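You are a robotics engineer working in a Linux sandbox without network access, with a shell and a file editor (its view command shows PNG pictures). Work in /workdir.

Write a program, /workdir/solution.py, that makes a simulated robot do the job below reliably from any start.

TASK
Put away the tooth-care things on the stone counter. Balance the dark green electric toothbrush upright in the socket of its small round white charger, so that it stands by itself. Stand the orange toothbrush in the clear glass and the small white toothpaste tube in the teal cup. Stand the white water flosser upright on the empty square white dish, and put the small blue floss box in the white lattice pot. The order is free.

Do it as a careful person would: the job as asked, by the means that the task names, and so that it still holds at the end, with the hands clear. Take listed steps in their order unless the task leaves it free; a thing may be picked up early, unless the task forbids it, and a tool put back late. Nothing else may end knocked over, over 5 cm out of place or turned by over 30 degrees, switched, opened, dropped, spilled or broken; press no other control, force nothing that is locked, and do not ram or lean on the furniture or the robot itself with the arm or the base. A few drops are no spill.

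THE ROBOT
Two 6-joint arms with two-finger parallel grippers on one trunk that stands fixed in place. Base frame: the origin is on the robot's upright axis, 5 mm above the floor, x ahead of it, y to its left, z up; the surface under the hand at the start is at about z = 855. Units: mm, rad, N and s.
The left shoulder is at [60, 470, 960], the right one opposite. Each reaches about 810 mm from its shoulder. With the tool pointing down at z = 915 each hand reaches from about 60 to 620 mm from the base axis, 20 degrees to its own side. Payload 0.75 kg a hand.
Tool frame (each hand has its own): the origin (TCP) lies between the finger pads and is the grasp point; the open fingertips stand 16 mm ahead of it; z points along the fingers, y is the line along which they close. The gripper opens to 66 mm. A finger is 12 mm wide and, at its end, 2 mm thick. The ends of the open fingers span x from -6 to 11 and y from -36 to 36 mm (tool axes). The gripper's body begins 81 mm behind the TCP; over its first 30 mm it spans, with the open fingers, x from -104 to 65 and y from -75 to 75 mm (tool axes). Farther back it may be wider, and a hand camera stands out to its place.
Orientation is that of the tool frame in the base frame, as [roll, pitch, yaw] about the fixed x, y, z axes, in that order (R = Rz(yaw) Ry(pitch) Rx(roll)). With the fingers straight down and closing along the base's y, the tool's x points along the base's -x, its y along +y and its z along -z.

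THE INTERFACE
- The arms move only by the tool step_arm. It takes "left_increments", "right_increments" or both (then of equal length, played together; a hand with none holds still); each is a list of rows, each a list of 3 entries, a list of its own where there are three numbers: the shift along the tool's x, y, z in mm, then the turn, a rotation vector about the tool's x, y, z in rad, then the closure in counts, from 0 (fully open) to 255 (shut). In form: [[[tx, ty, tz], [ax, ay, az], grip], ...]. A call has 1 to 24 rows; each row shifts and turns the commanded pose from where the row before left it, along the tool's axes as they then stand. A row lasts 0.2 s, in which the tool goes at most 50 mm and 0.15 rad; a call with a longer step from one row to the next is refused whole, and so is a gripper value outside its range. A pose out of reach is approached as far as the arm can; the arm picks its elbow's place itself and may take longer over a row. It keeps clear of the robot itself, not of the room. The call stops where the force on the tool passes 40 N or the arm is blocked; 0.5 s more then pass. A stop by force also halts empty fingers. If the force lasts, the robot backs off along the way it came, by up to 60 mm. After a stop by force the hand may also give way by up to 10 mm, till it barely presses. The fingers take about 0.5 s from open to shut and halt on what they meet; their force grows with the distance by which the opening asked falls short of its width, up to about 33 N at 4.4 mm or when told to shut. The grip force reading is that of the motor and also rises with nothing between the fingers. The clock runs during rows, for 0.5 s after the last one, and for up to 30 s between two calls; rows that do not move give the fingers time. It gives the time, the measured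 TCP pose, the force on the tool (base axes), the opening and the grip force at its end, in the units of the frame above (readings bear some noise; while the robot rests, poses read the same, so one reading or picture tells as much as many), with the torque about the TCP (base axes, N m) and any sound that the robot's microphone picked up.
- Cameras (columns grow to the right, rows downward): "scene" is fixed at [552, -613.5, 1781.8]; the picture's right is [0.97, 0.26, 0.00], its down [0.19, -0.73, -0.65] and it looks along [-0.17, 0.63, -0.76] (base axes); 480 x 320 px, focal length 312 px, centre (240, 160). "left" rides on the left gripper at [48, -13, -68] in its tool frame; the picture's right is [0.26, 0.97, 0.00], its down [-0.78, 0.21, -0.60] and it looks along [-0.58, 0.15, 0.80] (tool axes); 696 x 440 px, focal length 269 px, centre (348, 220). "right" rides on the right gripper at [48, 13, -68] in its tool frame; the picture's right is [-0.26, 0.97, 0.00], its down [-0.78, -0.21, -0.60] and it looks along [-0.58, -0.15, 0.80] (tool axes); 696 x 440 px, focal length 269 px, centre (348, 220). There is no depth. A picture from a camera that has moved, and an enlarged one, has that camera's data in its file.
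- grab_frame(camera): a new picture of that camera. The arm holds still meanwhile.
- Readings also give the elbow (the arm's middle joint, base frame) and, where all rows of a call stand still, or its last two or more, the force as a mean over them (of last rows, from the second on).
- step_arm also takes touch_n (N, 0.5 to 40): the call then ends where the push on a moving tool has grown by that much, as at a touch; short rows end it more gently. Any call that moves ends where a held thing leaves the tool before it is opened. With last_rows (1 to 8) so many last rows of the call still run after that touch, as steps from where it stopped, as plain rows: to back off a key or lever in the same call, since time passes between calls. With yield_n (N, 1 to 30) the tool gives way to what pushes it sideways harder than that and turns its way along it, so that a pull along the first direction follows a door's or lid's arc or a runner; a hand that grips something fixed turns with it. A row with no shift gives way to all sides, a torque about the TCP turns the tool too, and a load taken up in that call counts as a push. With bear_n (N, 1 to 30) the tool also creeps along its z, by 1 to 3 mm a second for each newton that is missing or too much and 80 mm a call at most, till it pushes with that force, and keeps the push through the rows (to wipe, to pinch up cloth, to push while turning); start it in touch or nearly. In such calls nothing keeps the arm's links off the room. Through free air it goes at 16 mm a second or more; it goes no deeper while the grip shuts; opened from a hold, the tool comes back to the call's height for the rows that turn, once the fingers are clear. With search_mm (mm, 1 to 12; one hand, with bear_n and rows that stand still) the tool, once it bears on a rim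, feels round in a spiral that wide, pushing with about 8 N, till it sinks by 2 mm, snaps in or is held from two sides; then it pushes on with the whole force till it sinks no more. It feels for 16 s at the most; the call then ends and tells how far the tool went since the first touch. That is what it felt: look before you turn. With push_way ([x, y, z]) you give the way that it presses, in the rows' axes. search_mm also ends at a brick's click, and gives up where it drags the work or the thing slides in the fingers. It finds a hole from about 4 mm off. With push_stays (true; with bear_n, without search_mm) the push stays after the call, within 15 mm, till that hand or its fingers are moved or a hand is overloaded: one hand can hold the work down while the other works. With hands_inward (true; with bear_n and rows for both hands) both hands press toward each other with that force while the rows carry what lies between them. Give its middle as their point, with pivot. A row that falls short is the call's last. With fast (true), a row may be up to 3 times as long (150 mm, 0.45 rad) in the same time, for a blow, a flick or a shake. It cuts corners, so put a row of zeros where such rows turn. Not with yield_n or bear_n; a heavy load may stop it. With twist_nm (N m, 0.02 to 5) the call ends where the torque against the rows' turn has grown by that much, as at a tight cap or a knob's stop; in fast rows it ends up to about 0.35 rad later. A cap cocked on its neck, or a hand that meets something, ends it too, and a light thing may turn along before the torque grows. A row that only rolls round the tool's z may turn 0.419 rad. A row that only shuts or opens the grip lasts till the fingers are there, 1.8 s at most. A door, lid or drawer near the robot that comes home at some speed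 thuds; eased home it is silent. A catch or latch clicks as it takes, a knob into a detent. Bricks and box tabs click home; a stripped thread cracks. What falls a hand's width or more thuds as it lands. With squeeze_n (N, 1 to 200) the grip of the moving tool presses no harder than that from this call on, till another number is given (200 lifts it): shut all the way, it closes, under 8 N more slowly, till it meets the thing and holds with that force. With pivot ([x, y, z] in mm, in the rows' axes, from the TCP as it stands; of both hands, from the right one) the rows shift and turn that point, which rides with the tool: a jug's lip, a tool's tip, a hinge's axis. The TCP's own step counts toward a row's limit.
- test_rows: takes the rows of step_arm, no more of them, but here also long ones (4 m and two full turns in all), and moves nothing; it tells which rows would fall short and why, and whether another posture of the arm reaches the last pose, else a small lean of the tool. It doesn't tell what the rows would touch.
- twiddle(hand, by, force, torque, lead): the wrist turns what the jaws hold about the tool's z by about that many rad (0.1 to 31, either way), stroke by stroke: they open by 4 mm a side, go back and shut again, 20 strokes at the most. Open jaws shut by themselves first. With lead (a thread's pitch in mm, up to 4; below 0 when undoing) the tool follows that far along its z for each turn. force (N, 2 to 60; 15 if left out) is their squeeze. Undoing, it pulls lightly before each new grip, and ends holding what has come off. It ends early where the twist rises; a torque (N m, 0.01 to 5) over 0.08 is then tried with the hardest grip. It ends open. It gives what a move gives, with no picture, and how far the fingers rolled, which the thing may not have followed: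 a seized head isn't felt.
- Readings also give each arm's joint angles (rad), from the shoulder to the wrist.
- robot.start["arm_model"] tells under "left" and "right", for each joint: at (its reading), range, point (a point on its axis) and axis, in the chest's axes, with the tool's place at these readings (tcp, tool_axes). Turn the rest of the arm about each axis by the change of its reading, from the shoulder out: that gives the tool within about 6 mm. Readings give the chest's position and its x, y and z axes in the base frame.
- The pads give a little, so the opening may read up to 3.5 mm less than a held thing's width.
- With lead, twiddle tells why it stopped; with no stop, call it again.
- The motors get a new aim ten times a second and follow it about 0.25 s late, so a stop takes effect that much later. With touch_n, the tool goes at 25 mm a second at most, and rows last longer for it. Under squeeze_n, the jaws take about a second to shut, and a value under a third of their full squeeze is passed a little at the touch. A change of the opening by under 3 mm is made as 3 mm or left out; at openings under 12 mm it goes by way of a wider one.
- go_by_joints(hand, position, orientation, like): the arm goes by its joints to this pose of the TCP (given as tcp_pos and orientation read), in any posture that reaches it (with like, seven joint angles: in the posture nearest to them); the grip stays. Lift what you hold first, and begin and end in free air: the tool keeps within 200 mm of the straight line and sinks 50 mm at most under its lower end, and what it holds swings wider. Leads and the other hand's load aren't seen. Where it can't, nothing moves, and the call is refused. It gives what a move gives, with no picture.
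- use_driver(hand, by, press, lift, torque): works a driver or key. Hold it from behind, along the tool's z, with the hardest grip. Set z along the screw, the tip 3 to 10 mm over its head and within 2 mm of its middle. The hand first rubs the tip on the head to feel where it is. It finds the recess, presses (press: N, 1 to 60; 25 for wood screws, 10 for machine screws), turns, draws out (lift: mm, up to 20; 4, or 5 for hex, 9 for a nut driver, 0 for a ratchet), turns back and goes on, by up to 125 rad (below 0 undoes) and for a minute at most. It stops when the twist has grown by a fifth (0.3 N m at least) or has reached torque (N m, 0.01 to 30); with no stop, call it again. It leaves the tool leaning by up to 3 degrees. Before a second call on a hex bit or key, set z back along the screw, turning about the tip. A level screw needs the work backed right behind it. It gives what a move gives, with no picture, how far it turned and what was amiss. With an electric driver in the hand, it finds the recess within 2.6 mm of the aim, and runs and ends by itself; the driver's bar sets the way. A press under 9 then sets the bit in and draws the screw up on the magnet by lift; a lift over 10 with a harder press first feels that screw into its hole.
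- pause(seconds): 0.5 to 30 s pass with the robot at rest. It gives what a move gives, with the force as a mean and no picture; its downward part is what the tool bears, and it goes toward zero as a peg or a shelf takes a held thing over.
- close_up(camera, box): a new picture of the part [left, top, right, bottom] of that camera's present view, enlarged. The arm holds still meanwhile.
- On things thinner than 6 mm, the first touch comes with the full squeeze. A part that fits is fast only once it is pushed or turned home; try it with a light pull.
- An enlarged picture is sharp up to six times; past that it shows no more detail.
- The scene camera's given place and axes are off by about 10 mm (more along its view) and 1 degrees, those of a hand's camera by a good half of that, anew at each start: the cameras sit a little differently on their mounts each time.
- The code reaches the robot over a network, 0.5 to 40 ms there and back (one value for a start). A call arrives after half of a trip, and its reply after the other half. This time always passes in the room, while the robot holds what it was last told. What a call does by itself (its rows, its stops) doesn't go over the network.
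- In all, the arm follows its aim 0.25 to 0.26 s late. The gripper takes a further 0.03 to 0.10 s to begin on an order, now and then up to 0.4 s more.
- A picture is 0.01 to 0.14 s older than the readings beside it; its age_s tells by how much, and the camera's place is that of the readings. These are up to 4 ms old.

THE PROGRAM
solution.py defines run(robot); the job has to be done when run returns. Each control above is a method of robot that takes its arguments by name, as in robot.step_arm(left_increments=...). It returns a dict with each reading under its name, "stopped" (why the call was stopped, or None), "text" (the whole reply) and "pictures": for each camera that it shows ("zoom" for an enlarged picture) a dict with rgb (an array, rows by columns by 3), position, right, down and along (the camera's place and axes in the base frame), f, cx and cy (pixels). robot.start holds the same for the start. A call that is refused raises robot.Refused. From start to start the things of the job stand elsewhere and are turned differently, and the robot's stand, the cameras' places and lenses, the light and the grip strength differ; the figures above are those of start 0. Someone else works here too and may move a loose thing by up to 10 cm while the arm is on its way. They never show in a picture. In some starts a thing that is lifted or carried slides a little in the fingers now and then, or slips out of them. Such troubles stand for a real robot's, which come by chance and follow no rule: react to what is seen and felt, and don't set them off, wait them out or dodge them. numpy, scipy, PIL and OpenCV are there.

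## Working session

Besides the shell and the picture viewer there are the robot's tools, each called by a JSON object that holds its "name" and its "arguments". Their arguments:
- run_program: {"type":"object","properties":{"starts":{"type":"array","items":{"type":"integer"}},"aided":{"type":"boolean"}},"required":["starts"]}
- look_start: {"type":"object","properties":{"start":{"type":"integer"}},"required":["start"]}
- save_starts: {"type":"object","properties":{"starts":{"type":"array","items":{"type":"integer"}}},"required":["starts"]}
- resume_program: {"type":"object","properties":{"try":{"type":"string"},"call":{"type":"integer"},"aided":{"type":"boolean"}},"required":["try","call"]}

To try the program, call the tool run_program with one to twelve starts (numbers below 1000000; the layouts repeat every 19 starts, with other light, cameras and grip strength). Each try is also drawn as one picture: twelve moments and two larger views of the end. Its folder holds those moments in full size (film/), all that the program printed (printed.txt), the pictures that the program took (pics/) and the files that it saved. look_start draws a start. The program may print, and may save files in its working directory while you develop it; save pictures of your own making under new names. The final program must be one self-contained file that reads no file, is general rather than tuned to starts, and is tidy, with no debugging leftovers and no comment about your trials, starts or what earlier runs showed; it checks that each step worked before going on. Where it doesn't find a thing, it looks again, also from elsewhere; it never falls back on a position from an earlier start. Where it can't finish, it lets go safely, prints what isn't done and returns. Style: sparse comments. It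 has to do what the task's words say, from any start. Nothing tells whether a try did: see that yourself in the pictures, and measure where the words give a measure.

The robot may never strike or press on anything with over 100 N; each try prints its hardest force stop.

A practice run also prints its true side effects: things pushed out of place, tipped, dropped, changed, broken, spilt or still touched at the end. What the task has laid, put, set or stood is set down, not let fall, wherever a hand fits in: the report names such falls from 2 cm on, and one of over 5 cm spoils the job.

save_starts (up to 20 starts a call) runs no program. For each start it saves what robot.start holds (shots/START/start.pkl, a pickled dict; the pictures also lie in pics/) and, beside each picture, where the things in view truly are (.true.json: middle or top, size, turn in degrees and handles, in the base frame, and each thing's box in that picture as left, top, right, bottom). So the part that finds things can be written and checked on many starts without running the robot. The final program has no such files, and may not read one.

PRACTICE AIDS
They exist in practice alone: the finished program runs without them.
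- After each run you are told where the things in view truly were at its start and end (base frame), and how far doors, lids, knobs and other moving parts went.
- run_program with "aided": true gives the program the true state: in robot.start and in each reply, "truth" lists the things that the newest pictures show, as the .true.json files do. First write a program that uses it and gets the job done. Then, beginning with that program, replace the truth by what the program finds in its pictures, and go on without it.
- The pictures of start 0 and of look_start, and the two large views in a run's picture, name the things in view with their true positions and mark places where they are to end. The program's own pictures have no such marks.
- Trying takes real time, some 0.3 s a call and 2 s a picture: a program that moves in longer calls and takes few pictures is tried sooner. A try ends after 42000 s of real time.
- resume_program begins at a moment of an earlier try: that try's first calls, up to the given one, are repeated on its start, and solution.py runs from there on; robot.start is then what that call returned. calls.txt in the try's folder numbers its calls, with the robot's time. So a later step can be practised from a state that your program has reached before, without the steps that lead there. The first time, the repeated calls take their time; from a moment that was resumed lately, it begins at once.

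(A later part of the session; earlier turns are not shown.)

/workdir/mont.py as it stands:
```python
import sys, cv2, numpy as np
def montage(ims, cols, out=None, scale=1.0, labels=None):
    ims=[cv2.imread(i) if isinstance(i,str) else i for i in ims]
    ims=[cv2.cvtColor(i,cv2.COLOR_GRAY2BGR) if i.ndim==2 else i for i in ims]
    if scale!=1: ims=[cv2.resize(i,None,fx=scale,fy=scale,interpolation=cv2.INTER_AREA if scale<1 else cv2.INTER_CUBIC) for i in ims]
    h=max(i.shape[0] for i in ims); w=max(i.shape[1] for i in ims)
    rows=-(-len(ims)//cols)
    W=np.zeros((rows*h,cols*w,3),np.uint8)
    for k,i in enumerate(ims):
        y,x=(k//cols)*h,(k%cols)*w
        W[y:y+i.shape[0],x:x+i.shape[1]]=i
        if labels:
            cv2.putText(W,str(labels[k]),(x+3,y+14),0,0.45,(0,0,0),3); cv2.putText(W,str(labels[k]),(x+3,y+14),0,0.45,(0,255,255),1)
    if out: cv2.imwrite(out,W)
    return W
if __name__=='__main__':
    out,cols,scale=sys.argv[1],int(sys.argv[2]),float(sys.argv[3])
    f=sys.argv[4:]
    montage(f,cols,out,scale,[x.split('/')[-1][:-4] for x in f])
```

View /workdir/v/a.png

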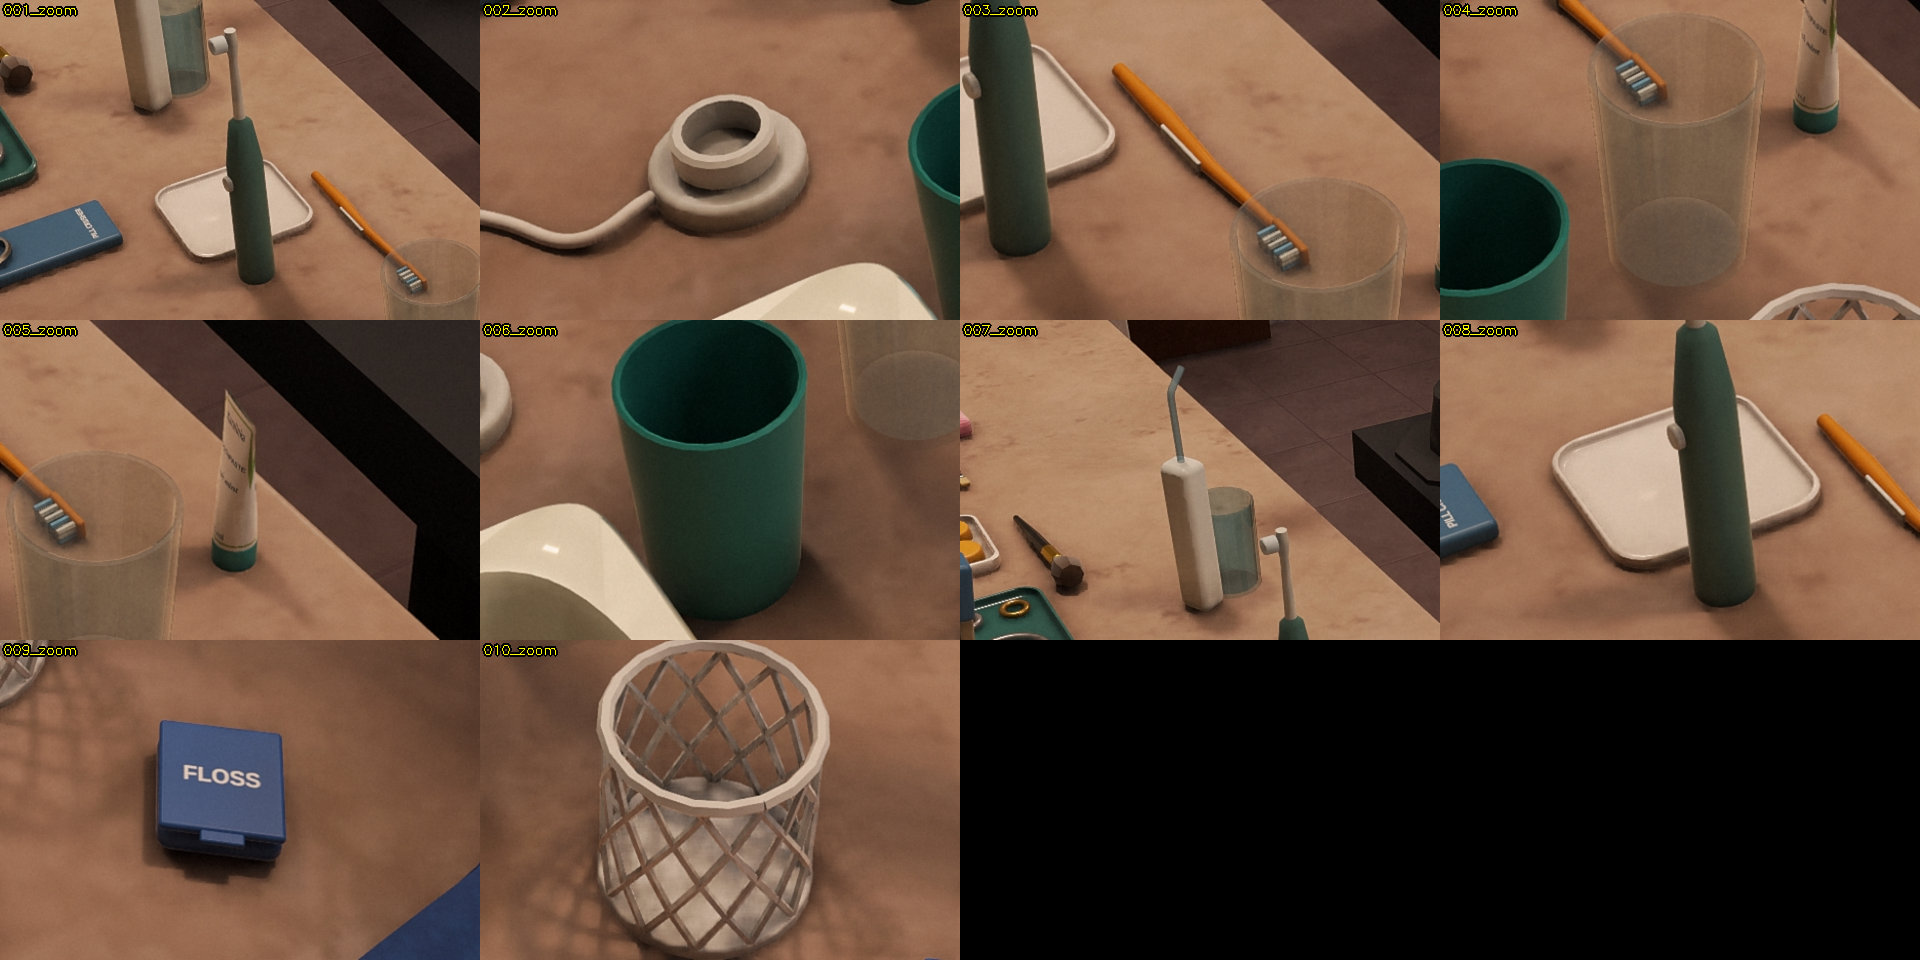

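View /workdir/runs/002_start7/film.png

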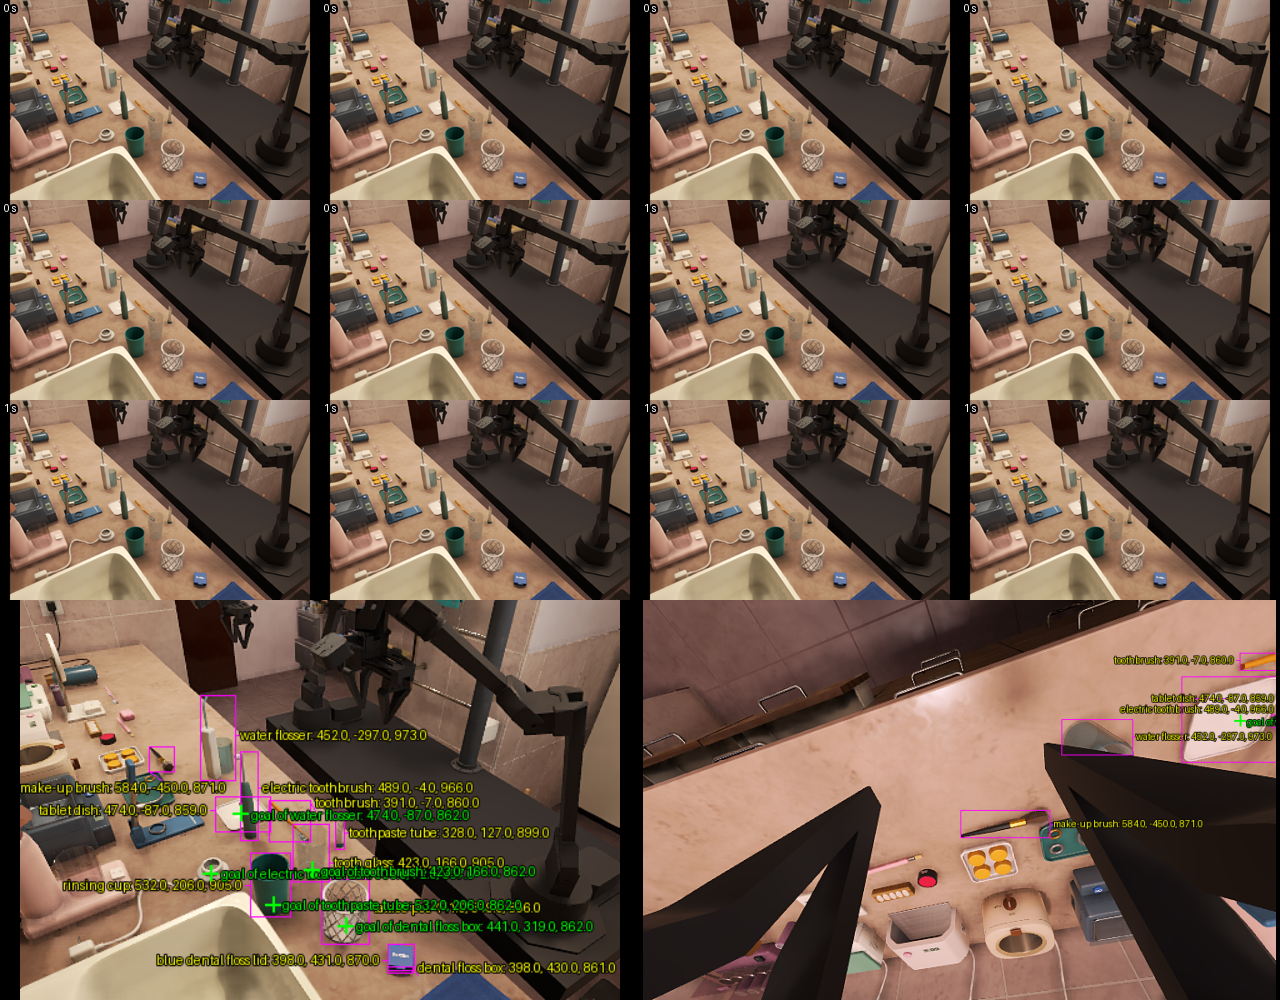

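```bash
mkdir -p /workdir/dev && cd /workdir && cat > dev/kin0.py <<'EOF'
import numpy as np, pickle, time, cv2
from scipy.spatial.transform import Rotation as Rot
def rv(v): return cv2.Rodrigues(np.asarray(v,float))[0]
def logR(R): return Rot.from_matrix(R).as_rotvec()
def Rx(a): c,s=np.cos(a),np.sin(a); return np.array([[1,0,0],[0,c,-s],[0,s,c]])
def Ry(a): c,s=np.cos(a),np.sin(a); return np.array([[c,0,s],[0,1,0],[-s,0,c]])
def Rz(a): c,s=np.cos(a),np.sin(a); return np.array([[c,-s,0],[s,c,0],[0,0,1]])
def pose(R,p):
    T=np.eye(4); T[:3,:3]=R; T[:3,3]=p; return T
inv=np.linalg.inv
SIDE={'left':1,'right':-1}
L1,L2,L3,BEND=305.85,300.,199.8,0.196
LO=np.array([-3.054,-1.815,0.035,-3.054,-1.833,-3.054]); HI=np.array([3.054,1.222,3.107,3.054,2.199,3.054])
def fk(h,q):
    s=-SIDE[h]
    S=np.array([60,470.*SIDE[h],960])
    A=Rz(s*q[0]); E=S+A@Ry(q[1]+BEND)@[0,0,L1]
    B=A@Ry(q[1]+q[2]); W=E+B[:,2]*L2
    R=B@Rz(s*q[3])@Ry(q[4])@Rz(s*q[5])
    return pose(R,W+R[:,2]*L3)
def ik(h,T):
    s=-SIDE[h]; S=np.array([60,470.*SIDE[h],960])
    w=T[:3,3]-T[:3,2]*L3-S; r=np.hypot(w[0],w[1]); d=np.linalg.norm(w)
    c=(d*d-L1*L1-L2*L2)/(2*L1*L2)
    if abs(c)>1: return []
    e=np.arccos(c); a=np.arctan2(r,w[2])-np.arctan2(L2*np.sin(e),L1+L2*c)
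    q0=np.arctan2(w[1],w[0]); M=(Rz(q0)@Ry(a+e)).T@T[:3,:3]
    out=[]
    for g in (1,-1):
        q=np.array([s*q0,a-BEND,e+BEND,s*np.arctan2(g*M[1,2],g*M[0,2]),g*np.arccos(np.clip(M[2,2],-1,1)),s*np.arctan2(g*M[2,1],-g*M[2,0])])
        if (q>LO+.04).all() and (q<HI-.04).all(): out.append(q)
    return out
def tool(p,yaw,pitch,roll=0): return pose(Rz(yaw)@Ry(np.pi/2+pitch)@Rz(roll),p)
def read(r,h): return pose(Rot.from_euler('xyz',r[h+'_orientation']).as_matrix(),r[h+'_tcp_pos'])
def readq(r,h): return np.delete(r[h+'_joint angles'],2)
def rows_for(Ts,T0,g):
    rows=[]
    for T in Ts:
        D=inv(T0)@T; rows.append([D[:3,3].tolist(),logR(D[:3,:3]).tolist(),g]); T0=T
    return rows
def jpath(h,q0,q1,mm=30,rad=.12):
    n=2
    while True:
        Ts=[fk(h,q0+(q1-q0)*k/n) for k in range(n+1)]
        rows=rows_for(Ts[1:],Ts[0],0)
        m=max(max(np.linalg.norm(r[0])/mm,np.linalg.norm(r[1])/rad) for r in rows)
        m=max(m,np.abs(q1-q0).max()/n/.2)
        if m<=1: return Ts[1:]
        n=int(n*m)+1
def mosaic(robot,cam,n):
    base=robot.grab_frame(camera=cam)['pictures'][cam]
    H,W=base['rgb'].shape[:2]; tiles=[]
    for j in range(n):
        for i in range(n):
            tiles.append(robot.close_up(camera=cam,box=[W*i/n,H*j/n,W*(i+1)/n,H*(j+1)/n])['pictures']['zoom'])
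    return base,tiles
EOF
cat > dev/collect1.py <<'EOF'
def run(robot):
    s=robot.start
    rng=np.random.default_rng(int(abs(s['pictures']['scene']['position'][0])*10))
    th={t['name']:t for t in s['truth']}
    log={'start':s,'views':[]}
    tall=[np.array(th[n]['centre'][:2]) for n in('electric toothbrush','water flosser')]
    ch=th['toothbrush charger']; ch=np.array(ch.get('top',ch.get('centre'))[:2])
    tall.append(ch+[90,-190])
    P=np.array([[0,36,16,1],[0,-36,16,1],[-104,21,-81,1],[-104,-21,-81,1],[-110,0,-130,1],[65,0,-70,1],[0,75,-81,1],[0,-75,-81,1],[0,0,-200,1]]).T
    def free(T):
        X=(T@P)[:3].T
        for x in X:
            lim=1010
            if min(np.linalg.norm(x[:2]-t) for t in tall)<130 or x[0]>620: lim=1140
            if x[2]<lim or x[0]>720: return False
        return True
    for h in('left','right'):
        print(h,'fk check',(inv(read(s,h))@fk(h,readq(s,h))).round(3)[:3])
    log['mosaic']=mosaic(robot,'scene',4)
    for h in('left','right'):
        q=readq(s,h); q00=q.copy(); C=fk(h,q)
        for k in range(3):
            r=robot.step_arm(**{h+'_increments':[[[0,0,0],[0,0,0],0]]}); print('zero',r[h+'_tcp_pos'])
        for g in (0,64,128,192,255,0):
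            r=robot.step_arm(**{h+'_increments':[[[0,0,0],[0,0,0],g]]*2})
            print(g,r[h+'_grip_width'],r[h+'_finger_force'])
            log['views'].append(dict(h=h,r=r,cmd=C,qc=q,pic=robot.grab_frame(camera=h)['pictures'][h]))
        n=0
        while n<31:
            p=np.array([rng.uniform(300,650),SIDE[h]*rng.uniform(-20,620),rng.uniform(1020,1230)])
            yaw=np.arctan2(p[1]-470*SIDE[h],p[0]-60)+rng.uniform(-.7,.7)
            roll=rng.uniform(-3,3) if rng.random()<.6 else rng.uniform(-.3,.3)
            pitch=np.radians(rng.uniform(25,95))
            T=tool(p,yaw,pitch,roll)
            if (T[:3,:3]@[-.58,.15*SIDE[h],.8])[2]>-.45: continue
            qs=ik(h,T)
            if not qs or qs[0][4]<.3 or qs[0][2]<.45: continue
            q1=qs[0] if n<30 else q00
            Ts=jpath(h,q,q1)
            if not all(free(t) for t in Ts):
                if n==30: n=29
                continue
            rows=rows_for(Ts,C,0)+[[[0,0,0],[0,0,0],0]]*2
            for i in range(0,len(rows),24):
                r=robot.step_arm(**{h+'_increments':rows[i:i+24]})
                if r['stopped']: print('STOP',r['text'])
            q=q1; C=Ts[-1]; n+=1
            M=read(r,h)
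            print(h,n,q.round(2),'dp',(M[:3,3]-C[:3,3]).round(1),'dq',(readq(r,h)-q).round(3),'F',r[h+'_ft_force'],'fk',(fk(h,readq(r,h))[:3,3]-M[:3,3]).round(1))
            log['views'].append(dict(h=h,r=r,cmd=C,qc=q,pic=robot.grab_frame(camera=h)['pictures'][h]))
    pickle.dump(log,open('log.pkl','wb'))
    import os; print(os.getcwd())
EOF
cat dev/kin0.py dev/collect1.py > solution.py
```

```text
(no output)
```

{"name": "run_program", "arguments": {"starts": [0], "aided": true}}

```text
start 0: the program ran to its end; ended at 321 s after 189 calls; force stops 0; side effects: none; picture: runs/003_start0/film.png
truly, at the start (base frame, mm): electric toothbrush middle [568.0, 121.0, 966.0], turned 83.0 degrees; toothbrush charger top [696.0, 176.0, 867.0], turned -97.0 degrees; toothbrush middle [472.0, 134.0, 860.0], turned 83.0 degrees; tooth glass middle [485.0, 280.0, 905.0], turned -100.0 degrees; toothpaste tube middle [539.0, 360.0, 898.0], turned -3.0 degrees; rinsing cup middle [626.0, 365.0, 905.0], turned 140.0 degrees; water flosser middle [502.0, -266.0, 972.0], turned -104.0 degrees; tablet dish middle [550.0, -36.0, 859.0], turned -89.0 degrees; dental floss box middle [484.0, 442.0, 862.0], turned 88.0 degrees; lattice pot middle [635.0, 478.0, 895.0], turned -14.0 degrees; blue dental floss lid middle [484.0, 442.0, 871.0], turned to -0.0 degrees (shut 0.0, open 120.0); nail gel brush middle [592.0, -602.0, 861.0], turned 87.0 degrees; make-up sponge middle [561.0, -674.0, 867.0]; make-up brush middle [592.0, -335.0, 870.0], turned 85.0 degrees
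truly, at the end (base frame, mm): electric toothbrush middle [568.0, 121.0, 966.0], turned 83.0 degrees; toothbrush charger top [696.0, 176.0, 867.0], turned -97.0 degrees; toothbrush middle [472.0, 134.0, 860.0], turned 83.0 degrees; tooth glass middle [485.0, 280.0, 905.0], turned -100.0 degrees; toothpaste tube middle [539.0, 360.0, 898.0], turned -3.0 degrees; rinsing cup middle [626.0, 365.0, 905.0], turned 140.0 degrees; water flosser middle [502.0, -266.0, 972.0], turned -104.0 degrees; tablet dish middle [550.0, -36.0, 859.0], turned -89.0 degrees; dental floss box middle [484.0, 442.0, 862.0], turned 88.0 degrees; lattice pot middle [635.0, 478.0, 895.0], turned -14.0 degrees; blue dental floss lid middle [484.0, 442.0, 871.0], turned to -0.0 degrees (shut 0.0, open 120.0); nail gel brush middle [592.0, -602.0, 861.0], turned 87.0 degrees; make-up sponge middle [561.0, -674.0, 867.0]; make-up brush middle [592.0, -335.0, 870.0], turned 85.0 degrees
truly, parts that move: blue dental floss lid turns from 0 (shut) to 120 (open) degrees: -0 at the start, -0 to -0 on the way, -0 at the end; brush head turns from -40 (shut) to 40 (open) degrees: -40 at the start, -40 to -40 on the way, -40 at the end; electric toothbrush button slides from 0 (shut) to 2 (open) mm: -0 at the start, -0 to -0 on the way, -0 at the end; water flosser button slides from 0 (shut) to 3 (open) mm: -0 at the start, -0 to -0 on the way, -0 at the end; counter stop valve turns from 0 (shut) to 90 (open) degrees: 90 at the start, 90 to 90 on the way, 90 at the end; pill crusher lever turns from 0 (shut) to 80 (open) degrees: 0 at the start, 0 to 0 on the way, 0 at the end; facial steamer switch turns from -8 (shut) to 8 (open) degrees: -8 at the start, -8 to -8 on the way, -8 at the end; ultrasonic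 cleaner start button slides from 0 (shut) to 3 (open) mm: -0 at the start, -0 to -0 on the way, -0 at the end

right 16 [-0.3  -0.07  1.69  0.02  1.46 -0.31] dp [-0.9  1.4 -1.2] dq [ 0.    -0.006  0.011  0.006 -0.009  0.003] F [-12.0, 4.7, -6.2] fk [ 0.2  0.1 -0.2]
right 17 [-0.13  0.04  1.1   0.02  2.04  1.  ] dp [-1.6 -0.   0.2] dq [-0.003 -0.007  0.007  0.004 -0.001 -0.01 ] F [-14.9, 1.4, -14.7] fk [-0.3  0.1  0.2]
right 18 [ 0.53 -0.16  1.47 -0.25  1.49  0.8 ] dp [ 2.7  2.6 -8.8] dq [ 0.004  0.018  0.009 -0.001 -0.005  0.008] F [12.9, 6.6, 10.2] fk [-0.1  0.1 -0.5]
right 19 [-0.23 -0.32  1.59 -0.05  1.27  2.46] dp [ 4.3 -0.3 -6. ] dq [-0.     0.021 -0.005  0.003  0.005 -0.004] F [10.9, -1.7, 7.8] fk [-0.1 -0.2 -0.2]
right 20 [-0.38 -0.01  1.65  0.33  1.13  0.18] dp [-0.2  2.1  4.9] dq [ 0.004 -0.005 -0.009 -0.001  0.009  0.011] F [0.4, 0.9, 5.4] fk [ 0.3 -0.5  0. ]
right 21 [-0.23  0.23  1.25  0.11  1.39 -1.21] dp [-1.8  1.1  0.9] dq [ 0.    -0.004  0.004  0.004  0.002  0.003] F [-17.1, 4.0, -9.0] fk [ 0.6  0.4 -0.5]
right 22 [-0.29 -0.48  1.94 -0.23  1.34 -0.44] dp [ 2.3  2.5 -4.6] dq [ 0.004  0.012  0.004  0.01  -0.002 -0.008] F [12.1, -3.2, 8.0] fk [ 0.1  0.2 -0.5]
right 23 [ 0.79  0.12  0.87  0.09  2.06 -2.2 ] dp [-2.5 -1.5 -0.6] dq [ 0.008 -0.016  0.025 -0.013 -0.012  0.006] F [-11.5, -11.5, -18.1] fk [ 0.1  0.1 -0.2]
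right 24 [-0.48 -0.4   1.75  0.07  1.37 -0.33] dp [ 3.  -0.5 -4.4] dq [-0.001  0.019 -0.003  0.009  0.006 -0.009] F [10.5, -4.9, 8.8] fk [ 0.   0.5 -0.7]
right 25 [-0.12 -0.12  1.61 -0.01  1.68 -0.07] dp [-1.7  0.4 -0.9] dq [-0.003 -0.009  0.012  0.005 -0.009 -0.005] F [-11.9, 0.8, -8.6] fk [ 0.1 -0.  -0. ]
right 26 [-0.31  0.55  0.59 -0.    2.03  1.68] dp [ 0.6  1.  -0.4] dq [ 0.002 -0.005  0.009  0.004 -0.007 -0.005] F [-0.9, 0.6, 2.0] fk [-0.1  0.4  0.2]
right 27 [-0.25  0.14  1.48 -0.2   1.2   0.6 ] dp [  2.8  -0.7 -13.3] dq [-0.002  0.034 -0.009  0.004  0.008  0.005] F [19.0, -5.5, 4.9] fk [-0.1 -0.3 -0.1]
right 28 [-0.21  0.39  1.1   0.1   1.42  2.24] dp [-0.7  0.2  0.4] dq [ 0.001 -0.001 -0.001  0.002  0.004 -0.   ] F [-17.3, 3.0, -6.6] fk [0.2 0.7 0.3]
right 29 [-0.31  0.01  0.99  0.13  1.96  0.29] dp [  4.3  -1.7 -11.5] dq [-0.005  0.016  0.023  0.009 -0.007 -0.001] F [0.7, 0.8, -8.8] fk [ 0.1 -0.  -0.4]
right 30 [ 0.09 -0.43  1.99  0.34  1.23 -0.59] dp [ 0.8 -0.5 -2.4] dq [ 0.002  0.011 -0.005 -0.008  0.008  0.013] F [11.8, -0.3, 7.8] fk [-0.1 -0.2  0.2]
right 31 [-0.   -0.34  1.59 -0.    1.9  -0.  ] dp [-3.6 -1.   2. ] dq [-0.007 -0.014  0.005  0.004  0.003 -0.014] F [-9.5, 0.9, -11.6] fk [-0.3  0.2 -0.1]
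/workdir/runs/003_start0
```

```bash
cd /workdir; d=$(ls -d runs/* | tail -1); ls $d .; cut -c1-250 $d/printed.txt
```

```text
.:
dev
mont.py
pics
runs
shots
solution.py
start0
v

runs/003_start0:
calls.txt
film
film.png
log.pkl
pics
printed.txt
solution.py
left fk check [[ 1.    -0.002 -0.     0.353]
 [ 0.002  1.    -0.001 -0.126]
 [ 0.     0.001  1.    -0.562]]
right fk check [[ 1.    -0.001  0.002  0.167]
 [ 0.001  1.    -0.    -0.358]
 [-0.002  0.     1.     0.284]]
zero [343.9, 389.9, 1142.1]
zero [343.9, 389.9, 1142.1]
zero [343.9, 389.9, 1142.1]
0 65.9 0.1
64 48.8 0.0
128 32.9 0.3
192 15.9 0.1
255 0.0 26.1
0 65.9 0.1
left 1 [-0.28 -0.36  1.43  0.19  1.85 -0.62] dp [ 3.   3.8 -5.6] dq [-0.016  0.017  0.003  0.006  0.004 -0.006] F [2.0, -1.4, -8.0] fk [-0.2  0.2  0.3]
left 2 [ 0.62 -0.18  1.87  0.28  1.21  0.66] dp [1.7 2.3 2.8] dq [-0.004 -0.008 -0.    -0.006 -0.    -0.002] F [0.7, 1.1, 6.2] fk [-0.6 -0.1 -0.2]
left 3 [ 0.29 -0.31  1.96 -0.01  1.4   2.71] dp [ 3.8 -1.1 -2.5] dq [-0.001  0.017 -0.008  0.    -0.004 -0.004] F [12.2, -4.6, 2.5] fk [0.1 0.2 0.1]
left 4 [-0.5  -0.65  1.94  0.3   1.   -2.41] dp [ 1.3  1.1 -6.9] dq [-0.007  0.01   0.009  0.009  0.001 -0.002] F [5.0, 2.8, 2.2] fk [0.2 0.4 0.4]
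left 5 [-0.39  0.09  1.56  0.02  1.55  2.56] dp [-1.6  0.6 -1.9] dq [-0.005 -0.005  0.013  0.004 -0.01  -0.004] F [-11.5, -3.4, -5.5] fk [ 0.  -0.2 -0.3]
left 6 [0.72 0.17 0.98 0.05 1.28 1.22] dp [ 0.3  1.9 -0.7] dq [-0.001  0.008 -0.016 -0.008  0.024  0.006] F [-11.8, 11.7, -12.8] fk [ 0.3  0.4 -0.1]
left 7 [-0.15  0.17  1.22  0.42  1.32  2.75] dp [0.4 0.4 1.7] dq [-0.001  0.001 -0.007  0.001  0.003 -0.001] F [3.5, 1.0, 6.8] fk [0.1 0.1 0.1]
left 8 [ 0.17 -0.07  1.74 -0.27  0.99 -2.75] dp [ 4.  -0.9 -9.8] dq [-0.     0.031 -0.011  0.001  0.005  0.014] F [15.5, -2.7, 4.5] fk [0.3 0.1 0.1]
left 9 [ 0.33 -0.71  2.38  0.51  0.57  2.13] dp [ 1.6 -0.5 -2.4] dq [ 0.002  0.01  -0.001 -0.006 -0.002  0.003] F [8.6, -4.2, 5.3] fk [-0.2  0.1 -0.5]
left 10 [ 0.05 -0.23  1.5  -0.01  1.9  -0.39] dp [-0.9 -1.1 -1.1] dq [ 0.002 -0.005  0.009  0.003 -0.007  0.004] F [-10.4, -0.5, -10.1] fk [ 0.2 -0.1 -0.2]
left 11 [ 0.06  0.23  1.3  -0.32  1.2  -1.12] dp [-2.5 -1.1 -1.2] dq [ 0.002 -0.002  0.001  0.001  0.012  0.008] F [-15.3, 1.5, -5.9] fk [-0.   0.5  0.5]
left 12 [-0.26  0.47  0.77 -0.02  1.78 -1.61] dp [ 3.1  0.1 -1.2] dq [-0.     0.016 -0.02   0.005  0.006  0.004] F [-17.2, -5.0, -9.1] fk [ 0.1 -0.1 -0.8]
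left 13 [ 0.81  0.03  1.49  0.03  1.67 -0.8 ] dp [  1.7  -2.6 -10.6] dq [ 0.007  0.026  0.004 -0.01  -0.005  0.01 ] F [11.9, -10.9, 5.9] fk [0.1 0.1 0.2]
left 14 [-0.21 -0.22  1.62 -0.3   1.42 -0.95] dp [ 1.2  1.1 -6.1] dq [-0.011  0.014  0.001  0.014  0.004 -0.007] F [13.5, 1.2, 9.0] fk [-0.5  0.3 -0.3]
left 15 [ 0.56  0.06  1.36 -0.4   0.85 -1.63] dp [ 0.4  0.4 -1.6] dq [ 0.002  0.008 -0.008 -0.006  0.015  0.005] F [-12.4, 7.8, -6.8] fk [ 0.3 -0.  -0.5]
left 16 [-0.09  0.13  0.93  0.1   1.76  2.43] dp [-0.6 -2.   0. ] dq [ 0.004 -0.003  0.006 -0.001 -0.002  0.004] F [-16.4, -1.7, -16.0] fk [ 0.1  0.5 -0.8]
left 17 [ 0.11 -0.14  1.46  0.03  1.5  -0.23] dp [ 4.6 -0.6 -6.9] dq [ 0.002  0.026 -0.008 -0.002  0.007  0.009] F [14.7, -0.1, 9.6] fk [-0.2 -0.1 -0.4]
left 18 [ 0.12  0.31  0.86 -0.02  2.   -0.18] dp [-0.5  0.7 -0.4] dq [-0.003 -0.006  0.01   0.004 -0.006 -0.002] F [-19.5, 3.1, -14.9] fk [-0.1  0.1  0.1]
left 19 [ 0.46  0.1   1.36 -0.43  0.89  2.78] dp [  5.7  -2.2 -14.2] dq [ 0.     0.034 -0.014  0.002  0.013 -0.008] F [12.6, -3.9, 4.1] fk [-0.2 -0.2  0.7]
left 20 [ 0.56 -0.15  1.44  0.01  1.91 -1.15] dp [ 4.8 -0.7 -6. ] dq [-0.     0.019  0.002 -0.01  -0.006  0.005] F [11.0, -5.1, 4.7] fk [ 0.3 -0.1 -0.3]
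left 21 [-0.31 -0.05  1.48 -0.08  1.59  0.39] dp [ 0.5 -1.7  1.5] dq [ 0.001 -0.002 -0.001  0.008 -0.001 -0.005] F [-4.1, -2.1, 0.4] fk [ 0.1 -0.  -0.6]
left 22 [ 0.13 -0.49  2.26 -0.73  0.93 -0.46] dp [ 1.4  1.4 -2.2] dq [-0.009  0.012 -0.005  0.008 -0.001 -0.003] F [11.6, -1.0, 4.1] fk [ 0.  -0.  -0.3]
left 23 [ 0.66  0.02  1.02 -0.18  1.74 -0.33] dp [-0.1  1.6 -0.8] dq [ 0.003 -0.007  0.012 -0.012 -0.005 -0.005] F [-10.5, 9.7, -15.6] fk [-0.5 -0.   0.4]
left 24 [ 0.45 -0.25  1.85 -0.57  1.02 -1.65] dp [ 3.1 -2.9 -6.7] dq [ 0.008  0.022 -0.004 -0.008  0.004  0.01 ] F [9.7, -6.9, 4.9] fk [-0.1 -0.4  0.2]
left 25 [ 0.47 -0.23  1.82 -0.    1.39  2.66] dp [ 0.3  0.7 -1.2] dq [ 0.    -0.002  0.006 -0.004 -0.006 -0.005] F [-5.1, 2.4, -3.8] fk [-0.1  0.  -0.1]
left 26 [-0.34  0.36  0.75  0.26  1.68 -0.82] dp [-0.9  0.1  0.5] dq [-0.003 -0.002  0.001  0.003  0.002 -0.002] F [-19.5, -7.3, -16.0] fk [-0.2  0.6  0. ]
left 27 [-0.27 -0.1   1.3   0.22  1.62 -1.35] dp [ 3.7  4.4 -6.2] dq [-0.012  0.023 -0.009  0.006  0.008 -0.005] F [13.4, 5.9, 12.0] fk [0.1 0.  0.4]
left 28 [-0.3   0.4   0.9   0.04  1.61 -2.34] dp [-2.9 -2.1 -0.7] dq [-0.    -0.011  0.018  0.008 -0.001  0.002] F [-19.0, -6.1, -9.9] fk [ 0.1 -0.3  0.7]
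left 29 [-0.17 -0.23  1.46  0.17  1.66 -0.44] dp [ 5.8  2.3 -2.9] dq [-0.006  0.024 -0.015  0.003  0.004 -0.009] F [12.8, 2.2, 8.0] fk [-0.3  0.2  0. ]
left 30 [-0.13 -0.22  1.7  -0.01  1.59  1.71] dp [1.8 0.3 0.4] dq [-0.005  0.006 -0.006  0.006 -0.001 -0.001] F [5.4, 1.3, 6.9] fk [ 0.2  0.2 -0.2]
left 31 [ 0.27 -0.18  1.49  0.    1.84  0.27] dp [-1.1  0.8 -1.5] dq [ 0.    -0.007  0.01  -0.004 -0.005  0.006] F [-7.0, 1.3, -7.6] fk [-0.2  0.3  0.6]
zero [300.3, -470.8, 1158.0]
zero [300.3, -470.8, 1158.0]
zero [300.3, -470.8, 1158.0]
0 65.9 0.1
64 48.8 0.0
128 32.9 0.0
192 15.9 0.0
255 0.0 26.2
0 65.9 0.0
right 1 [ 0.29  0.25  1.15 -0.74  1.21  2.31] dp [-3.6 -0.3 -1.9] dq [ 0.    -0.008  0.014  0.006  0.006 -0.005] F [-17.2, -6.5, -8.6] fk [-0.  -0.2 -0.7]
right 2 [-0.37 -0.12  1.62  0.69  1.2   1.82] dp [ 5.7 -3.7 -7.4] dq [-0.005  0.031 -0.014  0.003  0.005 -0.004] F [14.8, -4.3, 6.0] fk [ 0.3 -0.1 -0.1]
right 3 [-0.22  0.16  0.97  0.45  1.47 -2.55] dp [-1.9 -1.5  0.4] dq [-0.003 -0.006  0.005 -0.003  0.     0.007] F [-17.0, 2.8, -15.0] fk [ 0.2 -0.2  0.1]
right 4 [-0.12 -0.09  1.65 -0.22  1.24 -1.28] dp [ 2.2 -0.9 -8.7] dq [-0.004  0.021  0.001  0.009  0.    -0.013] F [14.4, -1.9, 5.8] fk [ 0.   0.4 -0.5]
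right 5 [-0.81 -0.66  2.32  1.11  1.19  0.06] dp [ 0.9 -2.5 -2.3] dq [-0.008  0.016 -0.001  0.007  0.009 -0.014] F [8.7, -7.4, 4.2] fk [0.3 0.2 0.1]
right 6 [ 0.22 -0.39  1.54 -0.18  1.67  0.99] dp [-2.3  0.4 -1.3] dq [ 0.001 -0.015  0.019  0.001 -0.013  0.003] F [-6.7, -3.2, -11.9] fk [ 0.  -0.4 -0.2]
right 7 [0.16 0.52 0.6  0.55 1.28 1.83] dp [-2.1  2.4  0.1] dq [ 0.006  0.004 -0.012 -0.011  0.015  0.005] F [-19.9, -3.5, -10.9] fk [ 0.2 -0.3 -0.8]
right 8 [-0.77 -0.52  1.68  0.38  1.42  2.76] dp [ 3.  -2.2 -2.5] dq [-0.009  0.013  0.001  0.016 -0.003 -0.011] F [8.9, -6.4, 8.8] fk [ 0.1 -0.3 -0.2]
right 9 [-0.21 -0.48  1.85  0.31  1.46 -1.04] dp [-2.  -0.9  3.7] dq [-0.006 -0.014  0.003  0.002 -0.003 -0.007] F [-0.5, 1.2, 5.3] fk [-0.2 -0.  -0.5]
right 10 [-0.18  0.04  1.48  0.14  1.41  0.25] dp [-3.3 -0.9  1.2] dq [-0.005 -0.007  0.005  0.004  0.007 -0.007] F [-14.1, 2.4, -6.9] fk [ 0.2  0.2 -0.2]
right 11 [-0.28 -0.38  1.98 -0.15  1.36  2.38] dp [ 3.3  1.8 -3.8] dq [ 0.003  0.017 -0.004  0.009 -0.003 -0.009] F [12.4, -2.2, 6.7] fk [ 0.3 -0.2  0.1]
right 12 [-0.28  0.39  1.02 -0.04  1.68 -0.33] dp [-1.   0.3  0.1] dq [ 0.    -0.001  0.     0.001  0.004 -0.   ] F [4.9, -0.9, 5.8] fk [0.2 0.4 0.3]
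right 13 [ 0.33  0.16  0.78 -0.16  2.04 -0.2 ] dp [  6.5   4.9 -11.2] dq [ 0.008  0.034 -0.008 -0.005  0.008  0.002] F [1.2, -0.1, -7.9] fk [-0.2 -0.1  0.2]
right 14 [-0.65 -0.35  1.71  0.27  1.51 -1.66] dp [ 1.4 -1.3 -5.4] dq [-0.005  0.016  0.004  0.007  0.002 -0.003] F [9.5, -7.6, 8.8] fk [ 0.2  0.1 -0.4]
right 15 [-0.03 -0.33  1.89 -0.26  1.34  0.89] dp [-0.8 -0.5  3. ] dq [-0.007 -0.005 -0.007  0.009  0.006 -0.012] F [0.3, -1.4, 7.1] fk [ 0.  -0.1  0.3]
right 16 [-0.3  -0.07  1.69  0.02  1.46 -0.31] dp [-0.9  1.4 -1.2] dq [ 0.    -0.006  0.011  0.006 -0.009  0.003] F [-12.0, 4.7, -6.2] fk [ 0.2  0.1 -0.2]
right 17 [-0.13  0.04  1.1   0.02  2.04  1.  ] dp [-1.6 -0.   0.2] dq [-0.003 -0.007  0.007  0.004 -0.001 -0.01 ] F [-14.9, 1.4, -14.7] fk [-0.3  0.1  0.2]
right 18 [ 0.53 -0.16  1.47 -0.25  1.49  0.8 ] dp [ 2.7  2.6 -8.8] dq [ 0.004  0.018  0.009 -0.001 -0.005  0.008] F [12.9, 6.6, 10.2] fk [-0.1  0.1 -0.5]
right 19 [-0.23 -0.32  1.59 -0.05  1.27  2.46] dp [ 4.3 -0.3 -6. ] dq [-0.     0.021 -0.005  0.003  0.005 -0.004] F [10.9, -1.7, 7.8] fk [-0.1 -0.2 -0.2]
right 20 [-0.38 -0.01  1.65  0.33  1.13  0.18] dp [-0.2  2.1  4.9] dq [ 0.004 -0.005 -0.009 -0.001  0.009  0.011] F [0.4, 0.9, 5.4] fk [ 0.3 -0.5  0. ]
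right 21 [-0.23  0.23  1.25  0.11  1.39 -1.21] dp [-1.8  1.1  0.9] dq [ 0.    -0.004  0.004  0.004  0.002  0.003] F [-17.1, 4.0, -9.0] fk [ 0.6  0.4 -0.5]
right 22 [-0.29 -0.48  1.94 -0.23  1.34 -0.44] dp [ 2.3  2.5 -4.6] dq [ 0.004  0.012  0.004  0.01  -0.002 -0.008] F [12.1, -3.2, 8.0] fk [ 0.1  0.2 -0.5]
right 23 [ 0.79  0.12  0.87  0.09  2.06 -2.2 ] dp [-2.5 -1.5 -0.6] dq [ 0.008 -0.016  0.025 -0.013 -0.012  0.006] F [-11.5, -11.5, -18.1] fk [ 0.1  0.1 -0.2]
right 24 [-0.48 -0.4   1.75  0.07  1.37 -0.33] dp [ 3.  -0.5 -4.4] dq [-0.001  0.019 -0.003  0.009  0.006 -0.009] F [10.5, -4.9, 8.8] fk [ 0.   0.5 -0.7]
right 25 [-0.12 -0.12  1.61 -0.01  1.68 -0.07] dp [-1.7  0.4 -0.9] dq [-0.003 -0.009  0.012  0.005 -0.009 -0.005] F [-11.9, 0.8, -8.6] fk [ 0.1 -0.  -0. ]
right 26 [-0.31  0.55  0.59 -0.    2.03  1.68] dp [ 0.6  1.  -0.4] dq [ 0.002 -0.005  0.009  0.004 -0.007 -0.005] F [-0.9, 0.6, 2.0] fk [-0.1  0.4  0.2]
right 27 [-0.25  0.14  1.48 -0.2   1.2   0.6 ] dp [  2.8  -0.7 -13.3] dq [-0.002  0.034 -0.009  0.004  0.008  0.005] F [19.0, -5.5, 4.9] fk [-0.1 -0.3 -0.1]
right 28 [-0.21  0.39  1.1   0.1   1.42  2.24] dp [-0.7  0.2  0.4] dq [ 0.001 -0.001 -0.001  0.002  0.004 -0.   ] F [-17.3, 3.0, -6.6] fk [0.2 0.7 0.3]
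right 29 [-0.31  0.01  0.99  0.13  1.96  0.29] dp [  4.3  -1.7 -11.5] dq [-0.005  0.016  0.023  0.009 -0.007 -0.001] F [0.7, 0.8, -8.8] fk [ 0.1 -0.  -0.4]
right 30 [ 0.09 -0.43  1.99  0.34  1.23 -0.59] dp [ 0.8 -0.5 -2.4] dq [ 0.002  0.011 -0.005 -0.008  0.008  0.013] F [11.8, -0.3, 7.8] fk [-0.1 -0.2  0.2]
right 31 [-0.   -0.34  1.59 -0.    1.9  -0.  ] dp [-3.6 -1.   2. ] dq [-0.007 -0.014  0.005  0.004  0.003 -0.014] F [-9.5, 0.9, -11.6] fk [-0.3  0.2 -0.1]
/workdir/runs/003_start0
```

```bash
cd /workdir && ls -la --time-style=full-iso runs/003_start0 runs/003_start0/pics | awk '{print $7,$9}' | grep -v json | awk 'NR<10||NR%8==0'; python3 -c "
import pickle,numpy as np,cv2
from mont import montage
L=pickle.load(open('runs/003_start0/log.pkl','rb'))
b,t=L['mosaic']
print([(x['f'],x['cx'],x['cy']) for x in t[:6]], b['f'])
montage([x['rgb'][...,::-1] for x in t],4,'v/a.png')
montage([v['pic']['rgb'][...,::-1] for v in L['views'][0:20]],4,'v/b.png',0.69,labels=list(range(20)))
"
```

```text
 
 
02:45:15.970776920 .
02:38:53.834762953 ..
00:00:00.000000000 calls.txt
02:45:15.898776917 film
00:00:00.000000000 film.png
02:45:04.182776489 log.pkl
02:45:04.059952920 pics
02:45:15.970776920 ..
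00:00:00.000000000 005_zoom.png
00:00:00.000000000 013_zoom.png
00:00:00.000000000 029_left.png
00:00:00.000000000 052_left.png
00:00:00.000000000 080_left.png
00:00:00.000000000 105_left.png
00:00:00.000000000 127_left.png
00:00:00.000000000 148_right.png
00:00:00.000000000 170_right.png
00:00:00.000000000 189_right.png
00:00:00.000000000 209_right.png
[(1247.7, 960.0, 640.0), (1247.7, 480.0, 640.0), (1247.7, 0.0, 640.0), (1247.7, -480.0, 640.0), (1247.7, 960.0, 320.0), (1247.7, 480.0, 320.0)] 311.9
```

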